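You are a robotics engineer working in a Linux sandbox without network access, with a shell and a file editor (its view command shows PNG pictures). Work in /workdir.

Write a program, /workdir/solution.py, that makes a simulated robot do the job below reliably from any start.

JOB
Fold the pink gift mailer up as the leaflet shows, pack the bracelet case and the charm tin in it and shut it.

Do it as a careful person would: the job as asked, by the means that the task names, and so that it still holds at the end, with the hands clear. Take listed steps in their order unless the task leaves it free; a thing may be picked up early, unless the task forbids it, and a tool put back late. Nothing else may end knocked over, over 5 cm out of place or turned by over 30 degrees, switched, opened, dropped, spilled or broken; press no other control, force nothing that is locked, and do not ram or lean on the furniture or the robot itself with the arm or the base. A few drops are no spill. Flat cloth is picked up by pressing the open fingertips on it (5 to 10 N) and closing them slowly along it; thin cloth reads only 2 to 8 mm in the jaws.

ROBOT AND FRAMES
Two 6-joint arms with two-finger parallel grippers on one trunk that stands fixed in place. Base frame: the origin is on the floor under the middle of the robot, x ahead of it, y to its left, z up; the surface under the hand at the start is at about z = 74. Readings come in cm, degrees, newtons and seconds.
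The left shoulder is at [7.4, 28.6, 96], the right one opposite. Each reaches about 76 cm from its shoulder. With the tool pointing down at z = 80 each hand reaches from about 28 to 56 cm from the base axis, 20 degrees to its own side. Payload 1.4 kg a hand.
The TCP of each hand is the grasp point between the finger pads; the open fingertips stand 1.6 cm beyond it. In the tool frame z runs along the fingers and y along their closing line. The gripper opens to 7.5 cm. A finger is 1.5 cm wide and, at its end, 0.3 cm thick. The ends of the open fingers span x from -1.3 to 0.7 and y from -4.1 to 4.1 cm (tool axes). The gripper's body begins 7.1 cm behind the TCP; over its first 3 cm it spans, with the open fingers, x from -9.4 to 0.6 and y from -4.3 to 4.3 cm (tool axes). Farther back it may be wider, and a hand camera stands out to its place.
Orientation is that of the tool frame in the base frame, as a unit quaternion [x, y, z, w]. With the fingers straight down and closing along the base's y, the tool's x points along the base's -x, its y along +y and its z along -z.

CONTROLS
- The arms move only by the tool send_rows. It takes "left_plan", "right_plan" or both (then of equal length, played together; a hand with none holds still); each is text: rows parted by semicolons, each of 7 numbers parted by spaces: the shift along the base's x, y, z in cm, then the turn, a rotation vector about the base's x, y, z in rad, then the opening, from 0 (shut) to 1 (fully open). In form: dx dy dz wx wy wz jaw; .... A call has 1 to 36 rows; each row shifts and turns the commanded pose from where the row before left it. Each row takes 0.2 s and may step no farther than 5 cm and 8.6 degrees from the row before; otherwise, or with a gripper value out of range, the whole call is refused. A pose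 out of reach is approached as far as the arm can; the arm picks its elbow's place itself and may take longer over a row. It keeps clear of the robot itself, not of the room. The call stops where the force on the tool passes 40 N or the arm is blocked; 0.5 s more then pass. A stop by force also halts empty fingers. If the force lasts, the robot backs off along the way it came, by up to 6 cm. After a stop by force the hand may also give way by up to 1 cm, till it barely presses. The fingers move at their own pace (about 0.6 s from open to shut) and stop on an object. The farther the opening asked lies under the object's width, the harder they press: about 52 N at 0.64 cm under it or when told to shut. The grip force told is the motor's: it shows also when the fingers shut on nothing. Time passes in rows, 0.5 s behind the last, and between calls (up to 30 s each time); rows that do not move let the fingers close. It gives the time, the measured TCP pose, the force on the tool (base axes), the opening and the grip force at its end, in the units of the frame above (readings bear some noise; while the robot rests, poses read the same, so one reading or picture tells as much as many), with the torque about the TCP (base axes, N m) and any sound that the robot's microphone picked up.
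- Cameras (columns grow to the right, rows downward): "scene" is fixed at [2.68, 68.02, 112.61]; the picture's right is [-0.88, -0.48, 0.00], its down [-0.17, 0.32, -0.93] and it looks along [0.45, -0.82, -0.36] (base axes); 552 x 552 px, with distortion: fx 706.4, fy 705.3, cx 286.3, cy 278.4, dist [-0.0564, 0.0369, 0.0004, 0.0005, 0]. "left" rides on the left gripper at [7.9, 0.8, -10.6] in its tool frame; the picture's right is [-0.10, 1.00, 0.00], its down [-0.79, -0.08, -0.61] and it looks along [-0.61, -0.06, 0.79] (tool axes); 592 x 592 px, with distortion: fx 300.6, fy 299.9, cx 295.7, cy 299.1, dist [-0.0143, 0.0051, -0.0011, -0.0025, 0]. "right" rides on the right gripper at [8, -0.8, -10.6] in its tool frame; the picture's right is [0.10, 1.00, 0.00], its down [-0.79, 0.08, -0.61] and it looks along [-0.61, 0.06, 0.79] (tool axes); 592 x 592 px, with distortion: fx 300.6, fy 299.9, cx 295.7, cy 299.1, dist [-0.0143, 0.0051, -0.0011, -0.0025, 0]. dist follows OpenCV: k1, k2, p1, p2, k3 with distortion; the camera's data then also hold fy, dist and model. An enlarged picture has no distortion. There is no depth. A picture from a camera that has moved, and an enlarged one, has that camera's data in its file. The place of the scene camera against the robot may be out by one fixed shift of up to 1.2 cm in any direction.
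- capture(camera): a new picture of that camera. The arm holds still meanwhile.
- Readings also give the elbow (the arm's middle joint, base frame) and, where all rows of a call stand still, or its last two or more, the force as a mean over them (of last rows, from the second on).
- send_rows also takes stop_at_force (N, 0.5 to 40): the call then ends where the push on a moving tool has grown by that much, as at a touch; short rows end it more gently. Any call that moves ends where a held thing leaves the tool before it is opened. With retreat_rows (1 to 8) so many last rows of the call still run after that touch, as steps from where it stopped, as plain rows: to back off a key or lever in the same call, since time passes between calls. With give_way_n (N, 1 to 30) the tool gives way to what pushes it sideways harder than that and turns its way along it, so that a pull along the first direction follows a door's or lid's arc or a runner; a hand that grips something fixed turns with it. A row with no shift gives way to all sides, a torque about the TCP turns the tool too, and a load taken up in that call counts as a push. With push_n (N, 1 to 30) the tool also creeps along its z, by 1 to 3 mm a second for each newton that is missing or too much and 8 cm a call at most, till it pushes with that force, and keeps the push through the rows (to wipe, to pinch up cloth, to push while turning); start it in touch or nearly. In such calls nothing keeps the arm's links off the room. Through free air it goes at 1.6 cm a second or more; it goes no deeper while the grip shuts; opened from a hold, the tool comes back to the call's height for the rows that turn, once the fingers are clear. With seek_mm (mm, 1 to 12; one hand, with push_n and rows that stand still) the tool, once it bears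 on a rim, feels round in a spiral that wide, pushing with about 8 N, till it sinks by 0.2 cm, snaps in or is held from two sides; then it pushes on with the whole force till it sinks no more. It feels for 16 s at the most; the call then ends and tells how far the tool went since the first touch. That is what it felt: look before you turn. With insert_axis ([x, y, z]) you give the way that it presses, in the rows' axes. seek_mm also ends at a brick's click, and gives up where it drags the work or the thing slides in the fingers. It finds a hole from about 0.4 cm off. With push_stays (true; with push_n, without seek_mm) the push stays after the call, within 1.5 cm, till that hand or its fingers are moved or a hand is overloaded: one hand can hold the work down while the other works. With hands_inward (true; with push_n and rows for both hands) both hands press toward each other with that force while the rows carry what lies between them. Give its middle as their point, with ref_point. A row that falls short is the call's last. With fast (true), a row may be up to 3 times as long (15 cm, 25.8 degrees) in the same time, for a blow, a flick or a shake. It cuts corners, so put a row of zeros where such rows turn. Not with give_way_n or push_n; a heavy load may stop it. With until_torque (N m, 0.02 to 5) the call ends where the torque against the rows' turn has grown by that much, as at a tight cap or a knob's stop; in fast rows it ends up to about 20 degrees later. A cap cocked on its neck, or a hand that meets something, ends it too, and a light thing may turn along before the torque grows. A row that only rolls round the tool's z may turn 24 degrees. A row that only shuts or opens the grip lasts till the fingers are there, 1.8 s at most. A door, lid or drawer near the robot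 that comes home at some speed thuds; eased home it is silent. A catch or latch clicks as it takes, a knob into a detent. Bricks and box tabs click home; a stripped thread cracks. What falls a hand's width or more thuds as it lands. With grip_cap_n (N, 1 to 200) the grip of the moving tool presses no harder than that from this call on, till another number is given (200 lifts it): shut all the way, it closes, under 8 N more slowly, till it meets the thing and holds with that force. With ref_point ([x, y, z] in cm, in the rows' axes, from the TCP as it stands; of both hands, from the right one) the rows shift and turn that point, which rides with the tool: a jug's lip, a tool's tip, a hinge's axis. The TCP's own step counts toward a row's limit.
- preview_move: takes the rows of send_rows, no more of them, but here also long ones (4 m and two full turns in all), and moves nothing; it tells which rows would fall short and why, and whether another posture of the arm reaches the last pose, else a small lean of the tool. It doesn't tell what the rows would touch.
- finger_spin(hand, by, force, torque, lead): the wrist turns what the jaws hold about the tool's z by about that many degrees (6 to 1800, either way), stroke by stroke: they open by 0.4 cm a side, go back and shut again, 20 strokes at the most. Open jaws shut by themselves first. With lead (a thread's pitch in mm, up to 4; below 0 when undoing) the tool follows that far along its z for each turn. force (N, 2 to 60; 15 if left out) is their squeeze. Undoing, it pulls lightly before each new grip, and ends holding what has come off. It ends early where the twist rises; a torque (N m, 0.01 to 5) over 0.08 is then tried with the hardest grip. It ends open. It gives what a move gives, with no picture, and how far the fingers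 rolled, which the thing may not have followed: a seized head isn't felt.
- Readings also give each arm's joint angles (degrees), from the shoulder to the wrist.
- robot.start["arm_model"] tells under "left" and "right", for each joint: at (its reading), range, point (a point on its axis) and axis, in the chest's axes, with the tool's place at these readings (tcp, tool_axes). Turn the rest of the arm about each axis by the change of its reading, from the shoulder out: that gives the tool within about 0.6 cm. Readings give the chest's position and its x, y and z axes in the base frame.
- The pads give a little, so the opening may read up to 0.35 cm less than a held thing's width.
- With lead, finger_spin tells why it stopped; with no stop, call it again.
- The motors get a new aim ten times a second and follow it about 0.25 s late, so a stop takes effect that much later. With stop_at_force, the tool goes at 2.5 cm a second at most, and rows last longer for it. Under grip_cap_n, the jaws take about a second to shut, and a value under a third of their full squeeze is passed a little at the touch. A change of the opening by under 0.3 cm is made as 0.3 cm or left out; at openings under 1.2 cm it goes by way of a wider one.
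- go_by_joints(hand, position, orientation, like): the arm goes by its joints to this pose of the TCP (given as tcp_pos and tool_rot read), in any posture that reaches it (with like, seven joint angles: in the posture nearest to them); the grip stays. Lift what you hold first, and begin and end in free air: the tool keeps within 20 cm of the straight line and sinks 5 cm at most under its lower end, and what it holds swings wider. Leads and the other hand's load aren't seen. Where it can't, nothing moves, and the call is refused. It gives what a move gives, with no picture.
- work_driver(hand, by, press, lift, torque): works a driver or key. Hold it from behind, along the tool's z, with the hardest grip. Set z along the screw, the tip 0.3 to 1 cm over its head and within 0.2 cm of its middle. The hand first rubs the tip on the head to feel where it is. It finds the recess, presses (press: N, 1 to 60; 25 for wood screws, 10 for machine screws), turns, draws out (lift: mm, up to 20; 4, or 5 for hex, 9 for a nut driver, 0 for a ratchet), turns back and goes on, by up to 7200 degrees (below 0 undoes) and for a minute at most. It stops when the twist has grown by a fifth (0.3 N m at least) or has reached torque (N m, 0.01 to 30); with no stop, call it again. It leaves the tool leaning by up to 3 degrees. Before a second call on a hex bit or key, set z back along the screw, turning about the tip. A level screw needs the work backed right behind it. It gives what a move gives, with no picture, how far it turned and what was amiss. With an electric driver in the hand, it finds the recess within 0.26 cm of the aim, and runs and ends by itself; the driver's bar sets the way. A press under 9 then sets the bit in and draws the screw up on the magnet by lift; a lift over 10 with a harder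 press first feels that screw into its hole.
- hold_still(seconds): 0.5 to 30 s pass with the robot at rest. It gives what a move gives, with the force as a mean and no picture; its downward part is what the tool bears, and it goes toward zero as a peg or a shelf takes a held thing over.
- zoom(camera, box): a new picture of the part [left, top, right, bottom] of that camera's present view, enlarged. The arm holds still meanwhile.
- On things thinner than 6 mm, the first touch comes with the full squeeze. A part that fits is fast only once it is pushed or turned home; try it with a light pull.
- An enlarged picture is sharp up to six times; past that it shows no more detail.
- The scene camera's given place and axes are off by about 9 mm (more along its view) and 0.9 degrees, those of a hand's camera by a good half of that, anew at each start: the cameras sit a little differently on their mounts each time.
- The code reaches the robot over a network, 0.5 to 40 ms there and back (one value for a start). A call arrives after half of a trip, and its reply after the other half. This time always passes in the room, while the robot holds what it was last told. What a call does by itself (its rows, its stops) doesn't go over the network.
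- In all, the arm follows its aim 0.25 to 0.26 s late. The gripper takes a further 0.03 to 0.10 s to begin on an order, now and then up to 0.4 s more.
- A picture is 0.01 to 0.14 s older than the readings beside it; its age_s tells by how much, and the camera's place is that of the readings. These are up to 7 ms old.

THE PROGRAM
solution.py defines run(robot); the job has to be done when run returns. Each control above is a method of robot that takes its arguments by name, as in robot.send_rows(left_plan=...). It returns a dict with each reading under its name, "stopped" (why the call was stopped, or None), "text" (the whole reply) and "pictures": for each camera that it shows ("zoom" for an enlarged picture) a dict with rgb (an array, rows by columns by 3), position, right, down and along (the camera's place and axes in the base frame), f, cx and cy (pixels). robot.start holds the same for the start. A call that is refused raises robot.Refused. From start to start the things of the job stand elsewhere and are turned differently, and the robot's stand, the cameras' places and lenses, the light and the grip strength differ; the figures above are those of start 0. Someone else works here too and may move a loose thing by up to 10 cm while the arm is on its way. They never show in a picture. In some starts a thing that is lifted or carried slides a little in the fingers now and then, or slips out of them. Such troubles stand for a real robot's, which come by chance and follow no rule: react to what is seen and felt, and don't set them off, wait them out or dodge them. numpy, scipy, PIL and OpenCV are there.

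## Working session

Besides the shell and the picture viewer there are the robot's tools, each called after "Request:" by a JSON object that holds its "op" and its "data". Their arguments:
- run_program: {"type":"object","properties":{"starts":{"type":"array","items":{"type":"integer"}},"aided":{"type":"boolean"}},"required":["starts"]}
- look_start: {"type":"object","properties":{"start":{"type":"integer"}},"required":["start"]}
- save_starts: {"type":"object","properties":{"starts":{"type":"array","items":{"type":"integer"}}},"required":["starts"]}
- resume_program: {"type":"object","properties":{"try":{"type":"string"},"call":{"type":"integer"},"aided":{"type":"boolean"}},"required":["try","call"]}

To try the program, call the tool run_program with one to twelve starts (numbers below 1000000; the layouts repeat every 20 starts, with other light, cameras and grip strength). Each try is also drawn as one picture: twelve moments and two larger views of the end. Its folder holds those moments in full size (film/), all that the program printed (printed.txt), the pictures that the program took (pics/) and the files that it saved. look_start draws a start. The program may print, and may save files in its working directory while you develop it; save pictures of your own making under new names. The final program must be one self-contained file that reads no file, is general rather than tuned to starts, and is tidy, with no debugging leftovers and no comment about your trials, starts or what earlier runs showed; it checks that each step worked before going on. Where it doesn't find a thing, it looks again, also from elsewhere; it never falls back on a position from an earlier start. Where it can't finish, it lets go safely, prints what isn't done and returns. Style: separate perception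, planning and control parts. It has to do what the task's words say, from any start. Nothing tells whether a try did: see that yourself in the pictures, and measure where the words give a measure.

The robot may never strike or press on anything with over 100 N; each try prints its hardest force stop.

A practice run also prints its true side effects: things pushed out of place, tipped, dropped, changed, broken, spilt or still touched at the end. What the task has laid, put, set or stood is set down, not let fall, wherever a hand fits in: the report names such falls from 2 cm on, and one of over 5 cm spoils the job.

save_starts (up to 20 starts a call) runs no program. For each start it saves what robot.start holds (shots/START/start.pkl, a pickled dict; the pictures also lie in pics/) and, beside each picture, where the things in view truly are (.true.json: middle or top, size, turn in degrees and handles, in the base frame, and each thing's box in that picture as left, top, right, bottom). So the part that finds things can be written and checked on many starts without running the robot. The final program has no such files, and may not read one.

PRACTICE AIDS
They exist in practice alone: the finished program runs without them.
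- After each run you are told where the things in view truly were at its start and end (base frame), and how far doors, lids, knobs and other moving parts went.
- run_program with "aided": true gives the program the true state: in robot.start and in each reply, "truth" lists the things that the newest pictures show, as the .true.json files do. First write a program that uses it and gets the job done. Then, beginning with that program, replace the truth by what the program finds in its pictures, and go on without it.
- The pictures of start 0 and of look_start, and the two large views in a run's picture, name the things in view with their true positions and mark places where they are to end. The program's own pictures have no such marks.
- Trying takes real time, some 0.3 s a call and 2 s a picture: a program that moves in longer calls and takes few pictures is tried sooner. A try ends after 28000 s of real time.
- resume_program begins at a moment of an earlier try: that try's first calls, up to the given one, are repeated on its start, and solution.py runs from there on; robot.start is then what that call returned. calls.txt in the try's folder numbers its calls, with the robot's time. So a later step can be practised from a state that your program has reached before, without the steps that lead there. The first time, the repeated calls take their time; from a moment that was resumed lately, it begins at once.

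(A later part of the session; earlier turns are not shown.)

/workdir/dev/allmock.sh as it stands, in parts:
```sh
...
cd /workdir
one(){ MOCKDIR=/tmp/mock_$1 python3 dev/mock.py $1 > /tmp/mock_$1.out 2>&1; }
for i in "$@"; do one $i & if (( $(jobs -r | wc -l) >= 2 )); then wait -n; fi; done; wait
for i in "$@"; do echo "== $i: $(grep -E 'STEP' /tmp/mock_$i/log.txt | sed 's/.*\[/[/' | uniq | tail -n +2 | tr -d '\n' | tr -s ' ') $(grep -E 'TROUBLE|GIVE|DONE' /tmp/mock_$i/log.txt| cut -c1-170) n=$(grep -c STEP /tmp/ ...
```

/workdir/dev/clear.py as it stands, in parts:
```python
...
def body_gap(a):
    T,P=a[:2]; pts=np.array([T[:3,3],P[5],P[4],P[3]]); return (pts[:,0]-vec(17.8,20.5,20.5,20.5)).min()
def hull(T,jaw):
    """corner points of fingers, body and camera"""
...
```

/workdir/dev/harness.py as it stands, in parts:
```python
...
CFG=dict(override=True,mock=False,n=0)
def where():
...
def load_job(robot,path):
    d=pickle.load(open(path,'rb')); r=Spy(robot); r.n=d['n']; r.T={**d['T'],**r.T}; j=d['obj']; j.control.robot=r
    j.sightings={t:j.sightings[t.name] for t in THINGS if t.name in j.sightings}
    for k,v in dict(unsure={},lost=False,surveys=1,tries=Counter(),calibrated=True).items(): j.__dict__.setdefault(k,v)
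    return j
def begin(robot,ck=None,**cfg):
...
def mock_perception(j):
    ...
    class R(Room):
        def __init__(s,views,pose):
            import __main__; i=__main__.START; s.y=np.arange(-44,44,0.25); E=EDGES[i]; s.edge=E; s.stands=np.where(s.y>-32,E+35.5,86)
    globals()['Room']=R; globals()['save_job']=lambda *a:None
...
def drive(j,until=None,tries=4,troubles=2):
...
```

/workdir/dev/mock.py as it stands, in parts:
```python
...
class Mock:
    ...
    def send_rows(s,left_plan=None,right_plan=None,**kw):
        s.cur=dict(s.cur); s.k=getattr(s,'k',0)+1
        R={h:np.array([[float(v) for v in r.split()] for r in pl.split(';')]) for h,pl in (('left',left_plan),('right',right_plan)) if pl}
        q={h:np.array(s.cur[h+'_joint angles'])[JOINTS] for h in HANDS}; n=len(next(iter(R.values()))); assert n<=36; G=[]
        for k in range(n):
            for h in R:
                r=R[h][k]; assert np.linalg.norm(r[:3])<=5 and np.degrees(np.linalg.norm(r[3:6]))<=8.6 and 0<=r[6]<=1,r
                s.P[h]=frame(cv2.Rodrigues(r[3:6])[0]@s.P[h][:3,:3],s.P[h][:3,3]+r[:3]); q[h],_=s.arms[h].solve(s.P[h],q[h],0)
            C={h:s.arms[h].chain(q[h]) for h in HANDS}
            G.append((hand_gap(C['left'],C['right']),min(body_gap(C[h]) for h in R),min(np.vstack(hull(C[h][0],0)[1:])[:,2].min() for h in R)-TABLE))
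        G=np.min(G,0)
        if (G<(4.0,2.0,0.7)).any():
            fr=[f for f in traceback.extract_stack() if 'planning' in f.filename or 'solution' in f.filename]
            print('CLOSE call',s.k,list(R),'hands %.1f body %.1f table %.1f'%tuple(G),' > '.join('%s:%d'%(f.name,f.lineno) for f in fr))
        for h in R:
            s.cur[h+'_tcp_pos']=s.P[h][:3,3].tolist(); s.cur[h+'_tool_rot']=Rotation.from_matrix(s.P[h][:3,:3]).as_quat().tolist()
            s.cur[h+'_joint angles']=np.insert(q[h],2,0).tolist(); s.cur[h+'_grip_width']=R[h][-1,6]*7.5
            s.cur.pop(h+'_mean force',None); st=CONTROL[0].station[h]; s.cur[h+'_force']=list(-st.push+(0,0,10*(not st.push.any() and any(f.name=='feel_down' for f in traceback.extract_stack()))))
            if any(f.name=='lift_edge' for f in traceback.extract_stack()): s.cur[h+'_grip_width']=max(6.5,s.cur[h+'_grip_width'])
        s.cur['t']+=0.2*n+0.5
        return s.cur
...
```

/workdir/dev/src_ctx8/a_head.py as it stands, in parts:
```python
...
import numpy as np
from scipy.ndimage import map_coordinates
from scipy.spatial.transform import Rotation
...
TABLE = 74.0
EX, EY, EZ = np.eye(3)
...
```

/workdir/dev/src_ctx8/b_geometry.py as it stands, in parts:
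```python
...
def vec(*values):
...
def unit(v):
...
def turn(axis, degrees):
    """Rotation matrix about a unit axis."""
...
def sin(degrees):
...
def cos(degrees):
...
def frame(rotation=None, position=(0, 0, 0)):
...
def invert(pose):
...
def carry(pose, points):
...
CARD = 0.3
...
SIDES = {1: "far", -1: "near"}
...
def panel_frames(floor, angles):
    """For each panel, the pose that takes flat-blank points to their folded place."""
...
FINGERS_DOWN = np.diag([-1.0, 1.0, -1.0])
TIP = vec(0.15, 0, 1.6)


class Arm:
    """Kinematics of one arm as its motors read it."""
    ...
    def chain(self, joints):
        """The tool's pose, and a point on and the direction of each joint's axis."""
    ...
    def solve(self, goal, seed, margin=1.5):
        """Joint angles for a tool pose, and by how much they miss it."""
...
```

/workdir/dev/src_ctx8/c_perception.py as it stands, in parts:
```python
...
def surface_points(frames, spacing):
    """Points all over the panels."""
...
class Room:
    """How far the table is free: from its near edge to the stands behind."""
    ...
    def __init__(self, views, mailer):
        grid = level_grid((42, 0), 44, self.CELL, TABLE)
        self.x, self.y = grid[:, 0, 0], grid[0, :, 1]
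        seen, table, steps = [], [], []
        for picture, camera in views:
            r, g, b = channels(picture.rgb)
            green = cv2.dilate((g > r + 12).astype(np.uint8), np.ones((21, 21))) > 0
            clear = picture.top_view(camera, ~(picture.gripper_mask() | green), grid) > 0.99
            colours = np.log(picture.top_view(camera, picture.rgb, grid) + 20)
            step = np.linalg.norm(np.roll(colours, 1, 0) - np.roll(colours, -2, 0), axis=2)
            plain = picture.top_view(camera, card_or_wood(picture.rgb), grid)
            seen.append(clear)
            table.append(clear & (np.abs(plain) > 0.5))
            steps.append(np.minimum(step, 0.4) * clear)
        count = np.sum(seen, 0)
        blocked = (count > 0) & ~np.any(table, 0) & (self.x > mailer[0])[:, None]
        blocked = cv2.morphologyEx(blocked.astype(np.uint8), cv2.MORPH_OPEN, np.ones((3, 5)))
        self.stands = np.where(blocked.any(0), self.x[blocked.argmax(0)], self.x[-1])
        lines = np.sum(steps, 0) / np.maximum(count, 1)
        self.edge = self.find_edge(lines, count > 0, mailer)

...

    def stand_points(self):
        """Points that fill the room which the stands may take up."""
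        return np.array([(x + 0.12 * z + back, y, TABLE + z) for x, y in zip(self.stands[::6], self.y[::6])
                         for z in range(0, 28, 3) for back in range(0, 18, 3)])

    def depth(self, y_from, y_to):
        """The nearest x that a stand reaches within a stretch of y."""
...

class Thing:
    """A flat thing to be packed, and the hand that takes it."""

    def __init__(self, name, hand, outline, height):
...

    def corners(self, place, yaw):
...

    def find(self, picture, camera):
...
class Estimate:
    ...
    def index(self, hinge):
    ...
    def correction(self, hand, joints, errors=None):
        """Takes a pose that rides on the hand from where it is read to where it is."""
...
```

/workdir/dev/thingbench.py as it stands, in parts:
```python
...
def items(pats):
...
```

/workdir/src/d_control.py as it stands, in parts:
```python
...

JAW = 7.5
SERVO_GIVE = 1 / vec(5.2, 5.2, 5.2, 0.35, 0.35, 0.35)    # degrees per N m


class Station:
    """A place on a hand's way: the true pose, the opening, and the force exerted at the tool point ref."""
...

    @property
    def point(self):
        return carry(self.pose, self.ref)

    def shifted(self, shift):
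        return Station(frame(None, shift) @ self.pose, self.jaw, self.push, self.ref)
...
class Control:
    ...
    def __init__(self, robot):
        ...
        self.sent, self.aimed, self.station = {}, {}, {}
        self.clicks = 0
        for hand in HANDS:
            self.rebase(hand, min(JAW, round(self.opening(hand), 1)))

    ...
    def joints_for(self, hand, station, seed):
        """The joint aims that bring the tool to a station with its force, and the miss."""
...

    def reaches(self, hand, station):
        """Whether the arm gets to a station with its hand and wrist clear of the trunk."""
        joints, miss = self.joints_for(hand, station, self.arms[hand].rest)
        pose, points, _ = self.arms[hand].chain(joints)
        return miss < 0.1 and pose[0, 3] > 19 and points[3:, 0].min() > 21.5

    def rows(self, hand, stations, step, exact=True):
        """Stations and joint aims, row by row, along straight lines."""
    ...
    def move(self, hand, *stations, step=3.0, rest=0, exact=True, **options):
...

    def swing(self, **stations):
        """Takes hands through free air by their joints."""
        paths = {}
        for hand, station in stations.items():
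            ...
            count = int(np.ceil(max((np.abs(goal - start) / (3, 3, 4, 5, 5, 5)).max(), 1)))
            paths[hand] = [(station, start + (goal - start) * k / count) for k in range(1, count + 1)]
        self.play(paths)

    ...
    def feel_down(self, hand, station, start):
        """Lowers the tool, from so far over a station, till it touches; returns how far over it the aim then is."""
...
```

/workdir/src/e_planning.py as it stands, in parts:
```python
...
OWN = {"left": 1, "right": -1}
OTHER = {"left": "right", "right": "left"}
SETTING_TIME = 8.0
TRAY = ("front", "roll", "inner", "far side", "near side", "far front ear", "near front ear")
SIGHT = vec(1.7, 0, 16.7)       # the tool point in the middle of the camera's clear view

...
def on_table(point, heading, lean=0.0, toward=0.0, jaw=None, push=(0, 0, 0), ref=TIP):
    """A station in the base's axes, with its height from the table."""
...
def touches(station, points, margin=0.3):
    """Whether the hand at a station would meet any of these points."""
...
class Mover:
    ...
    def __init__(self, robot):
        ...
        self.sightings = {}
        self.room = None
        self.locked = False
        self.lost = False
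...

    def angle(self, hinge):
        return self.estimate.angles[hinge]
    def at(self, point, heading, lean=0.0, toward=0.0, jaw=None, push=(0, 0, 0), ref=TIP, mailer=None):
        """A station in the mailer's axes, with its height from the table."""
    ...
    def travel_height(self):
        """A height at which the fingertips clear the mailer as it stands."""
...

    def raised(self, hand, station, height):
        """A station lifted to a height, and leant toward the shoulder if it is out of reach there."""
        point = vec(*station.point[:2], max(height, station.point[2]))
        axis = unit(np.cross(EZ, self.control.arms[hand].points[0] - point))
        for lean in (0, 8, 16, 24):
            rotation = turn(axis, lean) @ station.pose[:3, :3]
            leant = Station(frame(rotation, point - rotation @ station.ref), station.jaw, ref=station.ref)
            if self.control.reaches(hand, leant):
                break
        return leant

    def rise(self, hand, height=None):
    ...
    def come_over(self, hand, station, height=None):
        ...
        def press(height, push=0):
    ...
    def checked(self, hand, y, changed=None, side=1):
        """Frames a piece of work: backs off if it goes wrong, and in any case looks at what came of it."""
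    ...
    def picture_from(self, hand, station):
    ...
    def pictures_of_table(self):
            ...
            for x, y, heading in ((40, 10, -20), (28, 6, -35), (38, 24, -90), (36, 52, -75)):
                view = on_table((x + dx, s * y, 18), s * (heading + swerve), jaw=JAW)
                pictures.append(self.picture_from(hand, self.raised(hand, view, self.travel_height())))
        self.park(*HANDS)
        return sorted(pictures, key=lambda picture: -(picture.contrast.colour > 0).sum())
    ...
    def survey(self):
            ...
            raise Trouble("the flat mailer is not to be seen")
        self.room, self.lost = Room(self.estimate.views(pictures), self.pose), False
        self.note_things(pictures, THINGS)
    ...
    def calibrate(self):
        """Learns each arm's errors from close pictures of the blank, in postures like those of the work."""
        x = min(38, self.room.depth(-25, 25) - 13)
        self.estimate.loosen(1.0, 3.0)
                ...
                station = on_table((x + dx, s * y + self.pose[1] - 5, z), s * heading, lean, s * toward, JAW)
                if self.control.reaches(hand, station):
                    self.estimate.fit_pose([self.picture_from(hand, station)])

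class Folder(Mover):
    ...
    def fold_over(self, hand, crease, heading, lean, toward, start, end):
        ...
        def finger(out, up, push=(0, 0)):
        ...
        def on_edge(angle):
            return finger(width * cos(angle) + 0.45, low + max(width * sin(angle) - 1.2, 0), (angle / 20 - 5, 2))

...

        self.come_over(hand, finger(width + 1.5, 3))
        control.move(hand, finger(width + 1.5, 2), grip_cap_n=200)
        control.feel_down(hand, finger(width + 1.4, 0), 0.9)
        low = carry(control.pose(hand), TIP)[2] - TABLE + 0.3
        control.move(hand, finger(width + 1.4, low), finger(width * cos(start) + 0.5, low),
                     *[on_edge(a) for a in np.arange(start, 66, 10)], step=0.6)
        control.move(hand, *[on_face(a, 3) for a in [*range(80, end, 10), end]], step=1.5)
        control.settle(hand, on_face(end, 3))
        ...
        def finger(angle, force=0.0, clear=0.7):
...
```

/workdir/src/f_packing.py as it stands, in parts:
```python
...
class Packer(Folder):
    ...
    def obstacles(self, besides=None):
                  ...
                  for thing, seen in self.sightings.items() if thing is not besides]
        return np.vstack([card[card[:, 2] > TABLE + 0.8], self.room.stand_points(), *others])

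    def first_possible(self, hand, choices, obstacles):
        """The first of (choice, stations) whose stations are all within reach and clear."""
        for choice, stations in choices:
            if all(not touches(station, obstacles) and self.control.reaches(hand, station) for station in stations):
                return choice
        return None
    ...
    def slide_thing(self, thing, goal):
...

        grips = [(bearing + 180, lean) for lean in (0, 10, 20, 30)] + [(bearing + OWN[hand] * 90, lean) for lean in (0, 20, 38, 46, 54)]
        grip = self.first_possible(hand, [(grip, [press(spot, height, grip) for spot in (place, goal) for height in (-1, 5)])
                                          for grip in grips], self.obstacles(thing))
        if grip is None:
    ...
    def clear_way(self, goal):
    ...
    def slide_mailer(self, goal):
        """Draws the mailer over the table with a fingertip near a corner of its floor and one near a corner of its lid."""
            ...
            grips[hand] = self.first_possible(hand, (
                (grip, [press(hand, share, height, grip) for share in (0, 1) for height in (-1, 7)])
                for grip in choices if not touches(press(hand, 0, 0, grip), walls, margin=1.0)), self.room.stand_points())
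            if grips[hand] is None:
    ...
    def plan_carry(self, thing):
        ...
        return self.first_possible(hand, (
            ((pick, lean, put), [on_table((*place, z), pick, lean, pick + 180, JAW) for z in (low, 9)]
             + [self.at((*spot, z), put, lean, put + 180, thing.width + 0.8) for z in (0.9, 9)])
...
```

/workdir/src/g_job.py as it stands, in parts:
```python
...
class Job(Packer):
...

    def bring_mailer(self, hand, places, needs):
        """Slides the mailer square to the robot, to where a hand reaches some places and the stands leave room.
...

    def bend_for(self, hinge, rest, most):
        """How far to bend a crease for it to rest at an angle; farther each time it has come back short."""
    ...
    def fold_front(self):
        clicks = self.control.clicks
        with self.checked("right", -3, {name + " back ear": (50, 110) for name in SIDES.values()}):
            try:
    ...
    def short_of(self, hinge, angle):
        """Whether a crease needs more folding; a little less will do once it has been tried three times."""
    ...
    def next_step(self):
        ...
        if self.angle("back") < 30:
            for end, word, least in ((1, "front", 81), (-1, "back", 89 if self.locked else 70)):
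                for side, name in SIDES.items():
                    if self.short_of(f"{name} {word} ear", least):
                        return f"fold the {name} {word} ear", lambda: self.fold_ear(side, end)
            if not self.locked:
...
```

```bash
cd /workdir; cp -r src dev/src_ctx9; python3 - <<'E'
import re
def sub(f,a,b,n=1):
    s=open(f).read(); assert s.count(a)>=1,(f,a); assert n==0 or s.count(a)==n,(f,a,s.count(a)); open(f,'w').write(s.replace(a,b))
G,P,C,E,K,J=['src/'+n for n in ('b_geometry.py','c_perception.py','d_control.py','e_planning.py','f_packing.py','g_job.py')]
sub(G,'''TIP = vec(0.15, 0, 1.6)
''','''TIP = vec(0.15, 0, 1.6)
GRIPPER = np.array([(x, y, z) for x, z in ((-9.4, -7.1), (0.6, -7.1)) for y in (-4.3, 4.3)] + [(9, 0, -11.5)])
BALL = unit(np.array([d for d in np.ndindex(3, 3, 3) if d != (1, 1, 1)]) - 1.0)
''')
sub(C,'''    def reaches(self, hand, station):
        """Whether the arm gets to a station with its hand and wrist clear of the trunk."""
        joints, miss = self.joints_for(hand, station, self.arms[hand].rest)
        pose, points, _ = self.arms[hand].chain(joints)
        return miss < 0.1 and pose[0, 3] > 19 and points[3:, 0].min() > 21.5
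''','''    def outline(self, hand, station):
        """Points round the hand and the wrist at a station; None where it is out of reach or too near the trunk."""
        joints, miss = self.joints_for(hand, station, self.arms[hand].rest)
        pose, wrist, _ = self.arms[hand].chain(joints)
        half = (JAW if station.jaw is None else station.jaw) / 2 + 0.3
        gripper = np.vstack([GRIPPER, TIP + half * EY, TIP - half * EY])
        x, _, z = carry(pose, gripper).T
        if miss > 0.1 or (x < np.where(z < 91, 18.8, 15.5)).any() or wrist[3:, 0].min() < 17:
            return None
        wrist = carry(station.pose @ invert(pose), wrist)
        return np.vstack([carry(station.pose, gripper), wrist[3] + 4.5 * BALL, wrist[4] + 5 * BALL])
''')
sub(P,'''        self.stands = np.where(blocked.any(0), self.x[blocked.argmax(0)], self.x[-1])
''','''        self.stands = minimum_filter1d(np.where(blocked.any(0), self.x[blocked.argmax(0)], self.x[-1]), int(7 / self.CELL))
''')
sub('src/a_head.py','import map_coordinates','import map_coordinates, minimum_filter1d')
s=open(P).read()
a=s.index('    def stand_points(self):'); b=s.index('class Thing:')
s=s[:a]+'''    def overlap(self, points):
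        """How far some points reach into the room that a stand may take up, whichever way it faces."""
        x, y, z = (points - TABLE * EZ).T
        return (x - np.interp(y, self.y, self.stands) - np.interp(z, (0, 22.5, 27.5, 29), (0, 5.4, 2.6, 25))).max()


'''+s[b:]
open(P,'w').write(s)
sub(E,'''    def raised(self, hand, station, height):
        """A station lifted to a height, and leant toward the shoulder if it is out of reach there."""
        point = vec(*station.point[:2], max(height, station.point[2]))
        axis = unit(np.cross(EZ, self.control.arms[hand].points[0] - point))
        for lean in (0, 8, 16, 24):
            rotation = turn(axis, lean) @ station.pose[:3, :3]
            leant = Station(frame(rotation, point - rotation @ station.ref), station.jaw, ref=station.ref)
            if self.control.reaches(hand, leant):
                break
        return leant
''','''    def crowding(self, hand, station):
        """How much room a hand at a station lacks from the stands; a great deal where it cannot get at all."""
        outline = self.control.outline(hand, station)
        if outline is None:
            return UNREACHED
        return max(self.room.overlap(outline) + 0.6, 0) if self.room else 0

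    def raised(self, hand, station, height):
        """A station lifted to a height, and leant if it is out of reach or too near the stands there."""
        point = vec(*station.point[:2], max(height, station.point[2]))
        axis = unit(np.cross(EZ, self.control.arms[hand].points[0] - point))
        rotations = [turn(axis, lean) @ station.pose[:3, :3] for lean in (0, 8, 16, 24, -8, -16)]
        return min((Station(frame(rotation, point - rotation @ station.ref), station.jaw, ref=station.ref) for rotation in rotations),
                   key=lambda leant: self.crowding(hand, leant))
''')
sub(E,'SETTING_TIME = 8.0\n','SETTING_TIME = 8.0\nUNREACHED = 20.0\n')
sub(E,'''                view = on_table((x + dx, s * y, 18), s * (heading + swerve), jaw=JAW)
                pictures.append(self.picture_from(hand, self.raised(hand, view, self.travel_height())))
''','''                views = [self.raised(hand, on_table((x + k * dx, s * y, 18), s * (heading + k * swerve), jaw=JAW), self.travel_height())
                         for k in (1, 0)]
                pictures.append(self.picture_from(hand, min(views, key=lambda view: self.crowding(hand, view))))
''')
sub(E,"x = min(38, self.room.depth(-25, 25) - 13)","x = min(38, self.room.stands[np.abs(self.room.y) < 22].min() - 13)")
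sub(E,"if self.control.reaches(hand, station):\n                    self.estimate.fit_pose","if not self.crowding(hand, station):\n                    self.estimate.fit_pose")
sub(E,'''        self.come_over(hand, finger(width + 1.5, 3))
        control.move(hand, finger(width + 1.5, 2), grip_cap_n=200)
        control.feel_down(hand, finger(width + 1.4, 0), 0.9)
        low = carry(control.pose(hand), TIP)[2] - TABLE + 0.3
        control.move(hand, finger(width + 1.4, low), finger(width * cos(start) + 0.5, low),
                     *[on_edge(a) for a in np.arange(start, 66, 10)], step=0.6)
''','''        low = 0.5
        if start < 25:
            self.come_over(hand, finger(-2.5, 3))
            control.move(hand, finger(-2.5, 2), grip_cap_n=200)
            control.feel_down(hand, finger(-2.5, CARD), 0.9)
            low = carry(control.pose(hand), TIP)[2] - TABLE - CARD + 0.05
            control.move(hand, finger(-2.5, 4.5), finger(width + 1.5, 4.5))
        else:
            self.come_over(hand, finger(width + 1.5, 3))
        control.move(hand, finger(width + 1.5, 2), grip_cap_n=200)
        control.move(hand, finger(width + 1.4, low), finger(width * cos(start) + 0.5, low),
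                     *[on_edge(a) for a in np.arange(start, 66, 10)], step=0.6)
''')
sub(E,"max(width * sin(angle) - 1.2, 0)","max(width * sin(angle) - 0.95, 0)")
sub(K,"np.vstack([card[card[:, 2] > TABLE + 0.8], self.room.stand_points(), *others])","np.vstack([card[card[:, 2] > TABLE + 0.8], *others])")
sub(K,'''    def first_possible(self, hand, choices, obstacles):
        """The first of (choice, stations) whose stations are all within reach and clear."""
        for choice, stations in choices:
            if all(not touches(station, obstacles) and self.control.reaches(hand, station) for station in stations):
''','''    def first_possible(self, hand, choices, obstacles=np.zeros((0, 3))):
        """The first of (choice, stations) whose stations are all within reach and clear."""
        for choice, stations in choices:
            if not any(touches(station, obstacles) or self.crowding(hand, station) for station in stations):
''')
sub(K,"walls, margin=1.0)), self.room.stand_points())","walls, margin=1.0)))")
s=open(J).read()
a=s.index('    def bring_mailer('); b=s.index('    def bend_for(')
s=s[:a]+'''    def bring_mailer(self, left=(), right=()):
        """Slides the mailer square to the robot, to where each hand reaches some places and the stands leave room."""
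        card = surface_points(panel_frames(frame(None, TABLE * EZ), self.estimate.angles), 1.0)

        def fault(pose, margin):
            x, y, yaw = pose
            lacks = [self.room.edge + 8.5 - x, self.room.overlap(carry(frame(turn(EZ, yaw), (x, y, 0)), card)) + 0.8]
            crowding = [self.crowding(hand, self.at(*place, mailer=pose + (shift, 0, 0)))
                        for hand, places in zip(HANDS, (left, right)) for place in places for shift in (-margin, margin)]
            return max(0, max(lacks) + margin, *crowding) + (abs(yaw) > 4 or not 3.5 < y < 14)

        if fault(self.pose, 0.3) == 0:
            return
        goal = min((vec(x, y, 0) for x in np.arange(27, 44) for y in (6, 9, 12)),
                   key=lambda pose: 10 * fault(pose, 1.3) + abs(pose[0] - 38.5) + 0.5 * pose[1])
        for _ in range(3):
            if fault(self.pose, 0.3) <= fault(goal, 0.9):
                break
            self.clear_way(goal)
            with self.checked("left", -3):
                self.slide_mailer(goal)

    def bring_side(self, side):
        self.bring_mailer(left=[((side * 11.5, 4, 0.5), -90, 4.5, 90 - side * 90, JAW, (0, 0, -28)),
                                ((side * 15.9, 5.5, 0.6), -90, 22, 90 + 5 * side, 0)],
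                          right=[((0, -6, 0), 70, 25, -100, 0)])

    def bring_wing(self, side):
        self.bring_mailer(left=[((0, -17, 0), -90, 38, 90, 0)],
                          right=[((side * 10.3, -22, 0.5), 90, 4.5, 90 - side * 90, JAW, (0, 0, -28)),
                                 ((side * 14.6, -23.5, 0.6), 90, 36, -90, 0)])

    def bring_ear(self, side, end):
        sweeper, holder = HANDS[::end]
        self.bring_mailer(**{sweeper: [((side * 11.4, end * 12, z), -end * 90, 38, end * 90, 0) for z in (2.5, 9)],
                             holder: [((side * 9.2 * (not self.locked), -end * 4.5, 3.2), end * 90, 35, -end * 90, 4)]})

    def bring_front(self):
        self.bring_mailer(left=[((0, 21.5, z), 0, 48, 90, 0) for z in (0.5, 9)] + [((0, 7.3, 1.6), 0)],
                          right=[((-9.3, -1.8, 1.3), 90, 30, -90, 4), ((-5.5, 7.9, 6.2), -45, 45, -105, 0, (0, -5, -27))])

    def bring_lid(self):
        self.bring_mailer(left=[((0, 7.3, 3.8), 0)],
                          right=[((0, -29, 2.3), 0, 90 - self.angle("flap"), -90, 3), ((0, -21, 16.5), 0, -16, -90, 3)])

'''+s[b:]
open(J,'w').write(s)
sub(J,'''        clicks = self.control.clicks
        with self.checked("right", -3''','''        self.bring_front()
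        clicks = self.control.clicks
        with self.checked("right", -3''')
sub(J,'''            for end, word, least in ((1, "front", 81), (-1, "back", 89 if self.locked else 70)):
                for side, name in SIDES.items():
                    if self.short_of(f"{name} {word} ear", least):
''','''            for side, name in reversed(SIDES.items()):
                for end, word, least in ((1, "front", 81), (-1, "back", 89 if self.locked else 70)):
                    if self.short_of(f"{name} {word} ear", least):
''')
sub('dev/harness.py',"s.stands=np.where(s.y>-32,E+35.5,86)","s.stands=np.where(s.y>-2,E+34.8,np.where(s.y>-40,E+36.5,86))")
sub('dev/clear.py',"""    T,P=a[:2]; pts=np.array([T[:3,3],P[5],P[4],P[3]]); return (pts[:,0]-vec(17.8,20.5,20.5,20.5)).min()
""","""    T,P=a[:2]; x,_,z=carry(T,np.vstack([GRIPPER,TIP])).T; return min((x-np.where(z<91,18.8,15.5)).min(),P[3:,0].min()-17)+1
def stand_gap(a,room):
    T,P=a[:2]; return -room.overlap(np.vstack([carry(T,np.vstack([GRIPPER,TIP])),P[3]+4.5*BALL,P[4]+5*BALL])) if room else 9
""")
sub('dev/mock.py',"for h in R)-TABLE))","for h in R)-TABLE,min(stand_gap(C[h],CFG['job'].room) for h in R)))")
sub('dev/mock.py',"(G<(4.0,2.0,0.7))","(G<(4.0,1.0,0.7,0.0))")
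sub('dev/mock.py',"'hands %.1f body %.1f table %.1f'","'hands %.1f body %.1f table %.1f stand %.1f'")
sub('dev/mock.py',"if 'planning' in f.filename or 'solution' in f.filename","if '/src/' in f.filename and 'control' not in f.filename and f.name not in ('work','<lambda>')")
sub('dev/allmock.sh','if($i=="table")t=$(i+1)} if(h<3.5||b<1||t<0.7)print}','if($i=="table")t=$(i+1); if($i=="stand")s=$(i+1)} if(h<3.5||b<0.5||t<0.7||s<0)print}')
sub('dev/allmock.sh','| head -3','| head -${NL:-3}')
E
grep -n "reaches\|depth(" src/*.py dev/harness.py | head
cat > /tmp/sol_mock.py <<'E'
import sys,re; sys.path.insert(0,'/workdir/dev')
from harness import *
def run(robot): drive(begin(robot),tries=5,troubles=4)
E
sed -i 's#^one(){ #one(){ SOL=/tmp/sol_mock.py #' dev/allmock.sh; time NL=8 dev/allmock.sh 13 1 11 3
```

```text
src/c_perception.py:89:    """The pixel of the dark fingertip that reaches up to about this pixel."""
src/c_perception.py:506:    def fit_edges(self, picture, reaches, wanted=None):
src/c_perception.py:512:        for reach in reaches:
src/g_job.py:16:        """Slides the mailer square to the robot, to where each hand reaches some places and the stands leave room."""
== 13: [36.3 -1.9 10. ] TROUBLE #30 the charm tin is out of reach work:209 > set_out:67 > bring_side:38 > bring_mailer:33 > clear_way:100 > slide_thing:72
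TROUBLE #80 the charm tin is out of reach work:209 > set_out:67 > bring_side:38 > bring_mailer:33 > clear_way:100 > slide_thing:72
TROUBLE #130 the charm tin is out of reach work:209 > set_out:67 > bring_side:38 > bring_mailer:33 > clear_way:100 > slide_thing:72
TROUBLE #180 the charm tin is out of reach work:209 > set_out:67 > bring_side:38 > bring_mailer:33 > clear_way:100 > slide_thing:72
TROUBLE #230 the charm tin is out of reach work:209 > set_out:67 > bring_side:38 > bring_mailer:33 > clear_way:100 > slide_thing:72 n=10
== 1: [43.4 15.3 29. ][41. 12. 0.][41. 6. 0.] DONE #642 t=910 n=16
CLOSE call 1 ['left', 'right'] hands 50.5 body -2.4 table 26.8 stand 9.0 survey:216 > pictures_of_table:195 > park:120
== 11: [ 32.3 -1.7 -12. ][29. 6. 0.][40. 6. 0.][36. 6. 0.][31. 6. 0.][37. 6. 0.][31. 6. 0.][39. 6. 0.] DONE #753 t=1076 n=16
CLOSE call 225 ['left', 'right'] hands 20.0 body -0.4 table 8.9 stand 11.2 fold_ear:93 > bring_ear:49 > bring_mailer:35 > slide_mailer:131
CLOSE call 292 ['left'] hands 31.1 body 13.4 table 12.1 stand -2.4 fold_front:110 > roll_front:375 > come_over:112
CLOSE call 362 ['left', 'right'] hands 19.5 body -0.4 table 8.7 stand 10.9 fold_wing:125 > bring_wing:43 > bring_mailer:35 > slide_mailer:131
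CLOSE call 573 ['left'] hands 33.4 body 12.9 table 10.9 stand -0.6 shut:151 > checked:160 > look:180 > picture_from:163
== 3: [31.2 3.2 10. ][29. 6. 0.][40. 6. 0.][37. 6. 0.][31. 6. 0.][37. 6. 0.][31. 6. 0.][39. 6. 0.] DONE #751 t=1067 n=17
CLOSE call 214 ['left', 'right'] hands 20.0 body -0.4 table 8.9 stand 11.8 fold_ear:93 > bring_ear:49 > bring_mailer:35 > slide_mailer:131
CLOSE call 281 ['left'] hands 31.1 body 13.4 table 12.1 stand -1.9 fold_front:110 > roll_front:375 > come_over:112
CLOSE call 351 ['left', 'right'] hands 19.5 body -0.4 table 8.7 stand 11.4 fold_wing:125 > bring_wing:43 > bring_mailer:35 > slide_mailer:131
CLOSE call 573 ['left'] hands 33.4 body 12.9 table 10.9 stand -0.1 shut:151 > checked:160 > look:180 > picture_from:163
real	0m34.089s
user	1m4.912s
sys	0m0.701s
```

```bash
cd /workdir; python3 - <<'E'
import re
def sub(f,a,b,n=1):
    s=open(f).read(); assert s.count(a)>=1,(f,a); assert n==0 or s.count(a)==n,(f,a,s.count(a)); open(f,'w').write(s.replace(a,b))
G,P,C,E,K,J=['src/'+n for n in ('b_geometry.py','c_perception.py','d_control.py','e_planning.py','f_packing.py','g_job.py')]
s=open(C).read()
a=s.index('    def outline(self'); b=s.index('    def rows(self')
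s=s[:a]+'''    def lacks(self, hand, joints, jaw):
        """How much room the hand and its wrist lack in a posture: from the trunk, and from the stands."""
        pose, wrist, _ = self.arms[hand].chain(joints)
        half = (JAW if jaw is None else jaw) / 2 + 0.3
        gripper = carry(pose, np.vstack([GRIPPER, TIP + half * EY, TIP - half * EY]))
        behind = np.r_[np.where(gripper[:, 2] < 91, 18.8, 15.5) - gripper[:, 0], 17 - wrist[3:, 0], 0]
        outline = carry(self.estimate.correction(hand, joints), np.vstack([gripper, wrist[3] + 4.5 * BALL, wrist[4] + 5 * BALL]))
        return behind.max(), max(self.room.overlap(outline) + 0.6, 0) if self.room else 0

    def crowding(self, hand, station):
        """How much room a hand lacks at a station; a great deal where it cannot get at all."""
        joints, miss = self.joints_for(hand, station, self.arms[hand].rest)
        behind, ahead = self.lacks(hand, joints, station.jaw)
        return UNREACHED + miss + behind if miss > 0.1 or behind > 0 else ahead

'''+s[b:]
open(C,'w').write(s)
sub(C,'JAW = 7.5\n','JAW = 7.5\nUNREACHED = 20.0\n')
sub(C,"        self.clicks = 0\n","        self.clicks = 0\n        self.room = None\n")
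sub(C,'''        """Takes hands through free air by their joints."""
''','''        """Takes hands through free air by their joints, steering clear of the trunk and the stands."""
''')
sub(C,'''            paths[hand] = [(station, start + (goal - start) * k / count) for k in range(1, count + 1)]
''','''            paths[hand] = [(station, self.steered(hand, start + (goal - start) * k / count, 1.5 * min(k, count - k)))
                           for k in range(1, count + 1)]
''')
sub(C,'''    def swing(self, **stations):''','''    def steered(self, hand, joints, most):
        """A posture, shifted by at most so far to where the hand has room."""
        behind, ahead = self.lacks(hand, joints, None)
        shift = frame(None, np.clip(behind - ahead, -most, most) * EX)
        return self.arms[hand].solve(shift @ self.arms[hand].chain(joints)[0], joints)[0]

    def swing(self, **stations):''')
sub(E,'UNREACHED = 20.0\n','')
s=open(E).read()
a=s.index('    def crowding(self'); b=s.index('    def raised(self')
open(E,'w').write(s[:a]+s[b:])
sub(E,"        self.room = None\n","")
sub(E,"    def angle(self, hinge):","    @property\n    def room(self):\n        return self.control.room\n\n    def angle(self, hinge):")
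sub(E,"self.room, self.lost = Room(","self.control.room, self.lost = Room(")
for f in (E,K,J): sub(f,"self.crowding(","self.control.crowding(",0)
sub(K,"[press(hand, share, height, grip) for share in (0, 1) for height in (-1, 7)]","[press(hand, share, height, grip, push) for share in (0, 1) for height, push in ((0, force), (7, 0))]")
sub(K,'''        grips = [(bearing + 180, lean) for lean in (0, 10, 20, 30)] + [(bearing + OWN[hand] * 90, lean) for lean in (0, 20, 38, 46, 54)]
''','''        grips = [(bearing + 180, lean) for lean in (0, 10, 20, 30)]
        grips += [(bearing + OWN[hand] * 90, lean) for lean in (0, 20, 38, 46, 54, -12, -24)]
''')
sub('dev/harness.py',"    for k,v in dict(unsure={}","    if 'room' in j.__dict__: j.control.room=j.__dict__.pop('room'); j.control.room.stands=minimum_filter1d(j.control.room.stands,28)\n    for k,v in dict(unsure={}")
E
time NL=8 dev/allmock.sh 13 1 11 3
```

```text
== 13: [36.3 -1.9 10. ][28. 6. 0.][40. 6. 0.][36. 6. 0.][30. 6. 0.][37. 6. 0.][30. 6. 0.][39. 6. 0.] DONE #771 t=1105 n=17
== 1: [43.4 15.3 29. ][41. 12. 0.][41. 6. 0.] DONE #642 t=910 n=16
CLOSE call 1 ['left', 'right'] hands 50.5 body -0.9 table 26.8 stand 9.0 survey:211 > pictures_of_table:190 > park:115
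== 11: [ 32.3 -1.7 -12. ][29. 6. 0.][40. 6. 0.][36. 6. 0.][31. 6. 0.][37. 6. 0.][31. 6. 0.][39. 6. 0.] DONE #753 t=1074 n=16
== 3: [31.2 3.2 10. ][29. 6. 0.][40. 6. 0.][37. 6. 0.][31. 6. 0.][37. 6. 0.][31. 6. 0.][39. 6. 0.] DONE #751 t=1065 n=17
real	0m47.748s
user	1m26.267s
sys	0m0.560s
```

```bash
cd /workdir; time NL=4 dev/allmock.sh 0 2 4 5 6 7 8 9 10 12 14 15 16 17 18 19
```

```text
== 0: [ 41.2 -7.4 -25. ][35. 6. 0.][40. 6. 0.][37. 6. 0.][39. 6. 0.] DONE #675 t=958 n=16
== 2: [33.1 -1. 25. ][30. 6. 0.][40. 6. 0.][38. 6. 0.][32. 6. 0.][38. 6. 0.][32. 6. 0.][39. 6. 0.] DONE #756 t=1065 n=16
== 4: [45.8 0.4 -3. ][38. 6. 0.][40. 6. 0.] DONE #636 t=897 n=17
== 5: [ 36.6 1.1 -22. ][32. 6. 0.][40. 6. 0.][34. 6. 0.][38. 6. 0.][34. 6. 0.][39. 6. 0.] DONE #728 t=1029 n=16
== 6: [41.1 7.3 11. ][36. 6. 0.][40. 6. 0.][38. 6. 0.] DONE #646 t=914 n=16
== 7: [35.2 -0.4 -1. ][33. 6. 0.][40. 6. 0.][35. 6. 0.][38. 6. 0.][35. 6. 0.][39. 6. 0.] DONE #740 t=1048 n=16
CLOSE call 505 ['left'] hands 53.0 body 19.4 table 13.8 stand -0.4 pack:223 > take:174
CLOSE call 509 ['left'] hands 52.8 body 19.4 table 10.5 stand -0.4 pack:228 > carry_in:198
== 8: [ 40.2 -0.7 -15. ][35. 6. 0.][40. 6. 0.][37. 6. 0.][39. 6. 0.] DONE #656 t=935 n=16
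CLOSE call 437 ['left'] hands 52.3 body 21.2 table 13.8 stand -0.3 pack:223 > take:174
CLOSE call 441 ['left'] hands 52.2 body 21.2 table 10.5 stand -0.2 pack:228 > carry_in:198
== 9: [38.3 -3. 18. ][33. 6. 0.][40. 6. 0.][35. 6. 0.][38. 6. 0.][35. 6. 0.][39. 6. 0.] DONE #740 t=1050 n=16
== 10: [32.3 10.9 -7. ][30. 6. 0.][40. 6. 0.][38. 6. 0.][32. 6. 0.][38. 6. 0.][32. 6. 0.][39. 6. 0.] DONE #755 t=1067 n=16
== 12: [ 45.3 4.5 -20. ][39. 9. 0.] DONE #599 t=861 n=17
== 14: [38.2 3.9 -3. ][34. 6. 0.][40. 6. 0.][36. 6. 0.][39. 6. 0.] DONE #657 t=932 n=16
== 15: [ 42.7 2.5 -11. ][37. 6. 0.][40. 6. 0.] DONE #605 t=860 n=16
== 16: [39.7 8.4 7. ][33. 6. 0.][40. 6. 0.][35. 6. 0.][38. 6. 0.][35. 6. 0.][39. 6. 0.] DONE #708 t=1009 n=16
== 17: [ 33.8 0.1 -29. ][34. 6. 0.][40. 6. 0.][36. 6. 0.][39. 6. 0.] DONE #676 t=957 n=16
== 18: [40.1 6.6 21. ][37. 6. 0.][40. 6. 0.] DONE #608 t=866 n=16
== 19: [47.6 19.2 14. ][41. 12. 0.][41. 6. 0.] DONE #640 t=907 n=16
real	2m30.149s
user	4m50.415s
sys	0m1.536s
```

```bash
cd /workdir; sed -i 's/JAW) for z in (low, 9)\]/JAW) for z in (low, 3.5, 6.5, 9)]/' src/f_packing.py; cp /tmp/sol_drive.py solution.py; cat solution.py
```

```text
import sys,re; sys.path.insert(0,'/workdir/dev')
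from harness import *
def run(robot):
    drive(begin(robot,override=False),tries=5,troubles=4)
```

Request:
{"op": "run_program", "data": {"starts": [13,1], "aided": true}}

```text
start 13: the program ran to its end; ended at 1916 s after 1105 calls; force stops 0; side effects: none; picture: runs/061_start13/film.png
truly, at the start (base frame, cm): pink gift mailer middle [36.3, -1.9, 74.1], turned -170.0 degrees; bracelet case middle [45.0, -59.0, 74.9], turned -133.0 degrees; pink gift mailer inside top [36.3, -2.1, 74.3], turned -170.0 degrees; charm tin middle [22.8, 24.7, 74.8], turned 17.0 degrees; pink gift mailer right front ear middle [23.2, 6.1, 74.1], turned to -0.0 degrees (shut 90.0, open 0.0); pink gift mailer front wall middle [34.4, 8.5, 74.1], turned to -0.0 degrees (shut 90.0, open 0.0); pink gift mailer right side middle [25.0, -3.9, 74.1], turned to -0.0 degrees (shut 90.0, open 0.0); pink gift mailer wall top middle [33.9, 11.6, 74.1], turned to -0.0 degrees (shut 90.0, open 0.0); pink gift mailer inner wall middle [33.3, 14.7, 74.1], turned to -0.0 degrees (shut 90.0, open 0.0); pink gift mailer right back ear middle [26.8, -14.0, 74.1], turned to 0.0 degrees (shut 90.0, open 0.0); pink gift mailer left front ear middle [45.8, 10.3, 74.1], turned to -0.0 degrees (shut 90.0, open 0.0); pink gift mailer back wall middle [38.2, -12.3, 74.1], turned to -0.0 degrees (shut 90.0, open 0.0); pink gift mailer left side middle [47.6, 0.2, 74.1], turned to -0.0 degrees (shut 90.0, open 0.0); pink gift mailer left back ear middle [49.5, -9.9, 74.1], turned to 0.0 degrees (shut 90.0, open 0.0); pink gift mailer lid flap middle [41.7, -31.5, 74.1], turned to 0.0 degrees (shut 90.0, open 0.0); pink gift mailer right lid wing middle [29.8, -24.3, 74.1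], turned to 0.0 degrees (shut 90.0, open 0.0)
truly, at the end (base frame, cm): pink gift mailer middle [38.9, 6.5, 74.1], turned 179.0 degrees; bracelet case middle [45.0, -59.0, 74.9], turned -133.0 degrees; pink gift mailer inside top [38.9, 6.4, 74.3], turned 179.0 degrees; pink gift mailer wall top middle [39.0, 13.9, 79.9], turned to 88.3 degrees (shut 90.0, open 0.0); pink gift mailer right back ear middle [33.1, -0.4, 77.0], turned to 96.9 degrees (shut 90.0, open 0.0); pink gift mailer left back ear middle [44.6, -0.8, 77.0], turned to 91.2 degrees (shut 90.0, open 0.0); pink gift mailer left side middle [47.6, 6.4, 77.0], turned to 89.1 degrees (shut 90.0, open 0.0); pink gift mailer right side middle [30.3, 6.7, 77.0], turned to 89.2 degrees (shut 90.0, open 0.0); pink gift mailer inner wall middle [39.0, 13.5, 77.1], turned to 91.0 degrees (shut 90.0, open 0.0); pink gift mailer front wall middle [39.0, 14.2, 77.0], turned to 89.5 degrees (shut 90.0, open 0.0); pink gift mailer left front ear middle [44.8, 13.8, 77.0], turned to 89.6 degrees (shut 90.0, open 0.0); pink gift mailer back wall middle [38.8, -4.0, 74.1], turned to -0.0 degrees (shut 90.0, open 0.0); pink gift mailer lid flap middle [38.6, -23.4, 74.9], turned to 18.0 degrees (shut 90.0, open 0.0); pink gift mailer right lid wing middle [30.7, -14.2, 76.3], turned to 95.6 degrees (shut 90.0, open 0.0); pink gift mailer left lid wing middle [46.8, -14.4, 76.3], turned to 90.8 degrees (shut 90.0, open 0.0); pink gift mailer lid middle [38.7, -14.0, 74.1], turned to 0.0 degrees (shut 90.0, open 0.0)
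truly, parts that move: pink gift mailer right front ear turns from 90 (shut) to 0 (open) degrees: -0 at the start, -16.1 to 166.2 on the way, 89.6 at the end; pink gift mailer front wall turns from 90 (shut) to 0 (open) degrees: -0 at the start, -0.2 to 90.5 on the way, 89.5 at the end; pink gift mailer right side turns from 90 (shut) to 0 (open) degrees: -0 at the start, -0 to 142.1 on the way, 89.2 at the end; pink gift mailer wall top turns from 90 (shut) to 0 (open) degrees: -0 at the start, -0 to 91.4 on the way, 88.3 at the end; pink gift mailer inner wall turns from 90 (shut) to 0 (open) degrees: -0 at the start, -0.6 to 121.2 on the way, 91 at the end; pink gift mailer right back ear turns from 90 (shut) to 0 (open) degrees: 0 at the start, -16.1 to 169 on the way, 96.9 at the end; pink gift mailer left front ear turns from 90 (shut) to 0 (open) degrees: -0 at the start, -4.4 to 160.4 on the way, 89.6 at the end; pink gift mailer back wall turns from 90 (shut) to 0 (open) degrees: -0 at the start, -2.2 to 0.2 on the way, -0 at the end
Could not lay out the blank: the charm tin is out of reach.

start 1: the program ran to its end; ended at 1435 s after 826 calls; force stops 0; side effects: none; picture: runs/061_start1/film.png
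truly, at the start (base frame, cm): pink gift mailer middle [43.4, 15.3, 74.1], turned -151.0 degrees; bracelet case middle [40.1, -24.5, 74.9], turned -21.0 degrees; pink gift mailer inside top [43.5, 15.1, 74.3], turned -151.0 degrees; charm tin middle [55.4, 52.8, 74.8], turned -21.0 degrees; pink gift mailer inner wall middle [35.2, 30.0, 74.1], turned to -0.0 degrees (shut 90.0, open 0.0); pink gift mailer right lid wing middle [44.5, -8.0, 74.1], turned to 0.0 degrees (shut 90.0, open 0.0); pink gift mailer wall top middle [36.7, 27.2, 74.1], turned to -0.0 degrees (shut 90.0, open 0.0); pink gift mailer front wall middle [38.3, 24.5, 74.1], turned to -0.0 degrees (shut 90.0, open 0.0); pink gift mailer right front ear middle [28.4, 18.6, 74.1], turned to -0.0 degrees (shut 90.0, open 0.0)
truly, at the end (base frame, cm): pink gift mailer middle [38.5, 5.6, 74.1], turned -180.0 degrees; pink gift mailer inside top [38.5, 5.4, 74.3], turned -180.0 degrees; pink gift mailer wall top middle [38.5, 12.9, 79.9], turned to 83.0 degrees (shut 90.0, open 0.0); pink gift mailer front wall middle [38.5, 13.2, 77.0], turned to 89.5 degrees (shut 90.0, open 0.0); pink gift mailer inner wall middle [38.5, 12.5, 77.1], turned to 96.2 degrees (shut 90.0, open 0.0); pink gift mailer lid flap middle [38.5, 12.1, 76.9], turned to 87.0 degrees (shut 90.0, open 0.0); pink gift mailer right side middle [29.8, 5.5, 77.0], turned to 89.5 degrees (shut 90.0, open 0.0); pink gift mailer right lid wing middle [30.5, 5.2, 77.4], turned to 94.5 degrees (shut 90.0, open 0.0); pink gift mailer lid middle [38.5, 5.0, 79.6], turned to 93.0 degrees (shut 90.0, open 0.0); pink gift mailer left lid wing middle [46.8, 5.3, 77.4], turned to 88.2 degrees (shut 90.0, open 0.0); pink gift mailer left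 side middle [47.2, 5.6, 77.0], turned to 89.5 degrees (shut 90.0, open 0.0); pink gift mailer right back ear middle [32.8, -1.8, 77.0], turned to 89.6 degrees (shut 90.0, open 0.0); pink gift mailer back wall middle [38.6, -2.1, 77.0], turned to 89.0 degrees (shut 90.0, open 0.0); pink gift mailer left back ear middle [44.3, -1.7, 77.0], turned to 89.6 degrees (shut 90.0, open 0.0)
truly, parts that move: pink gift mailer inner wall turns from 90 (shut) to 0 (open) degrees: -0 at the start, -1.1 to 121.9 on the way, 96.2 at the end; pink gift mailer right lid wing turns from 90 (shut) to 0 (open) degrees: 0 at the start, 0 to 159.4 on the way, 94.5 at the end; pink gift mailer wall top turns from 90 (shut) to 0 (open) degrees: -0 at the start, -0 to 87.5 on the way, 83 at the end; pink gift mailer front wall turns from 90 (shut) to 0 (open) degrees: -0 at the start, -0.2 to 90.9 on the way, 89.5 at the end; pink gift mailer right front ear turns from 90 (shut) to 0 (open) degrees: -0 at the start, -3.5 to 164.8 on the way, 89.6 at the end; pink gift mailer left front ear turns from 90 (shut) to 0 (open) degrees: -0 at the start, -3.6 to 154.8 on the way, 89.6 at the end; pink gift mailer right side turns from 90 (shut) to 0 (open) degrees: -0 at the start, -0.4 to 136.3 on the way, 89.5 at the end; pink gift mailer left side turns from 90 (shut) to 0 (open) degrees: -0 at the start, -0.1 to 136.4 on the way, 89.5 at the end
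```

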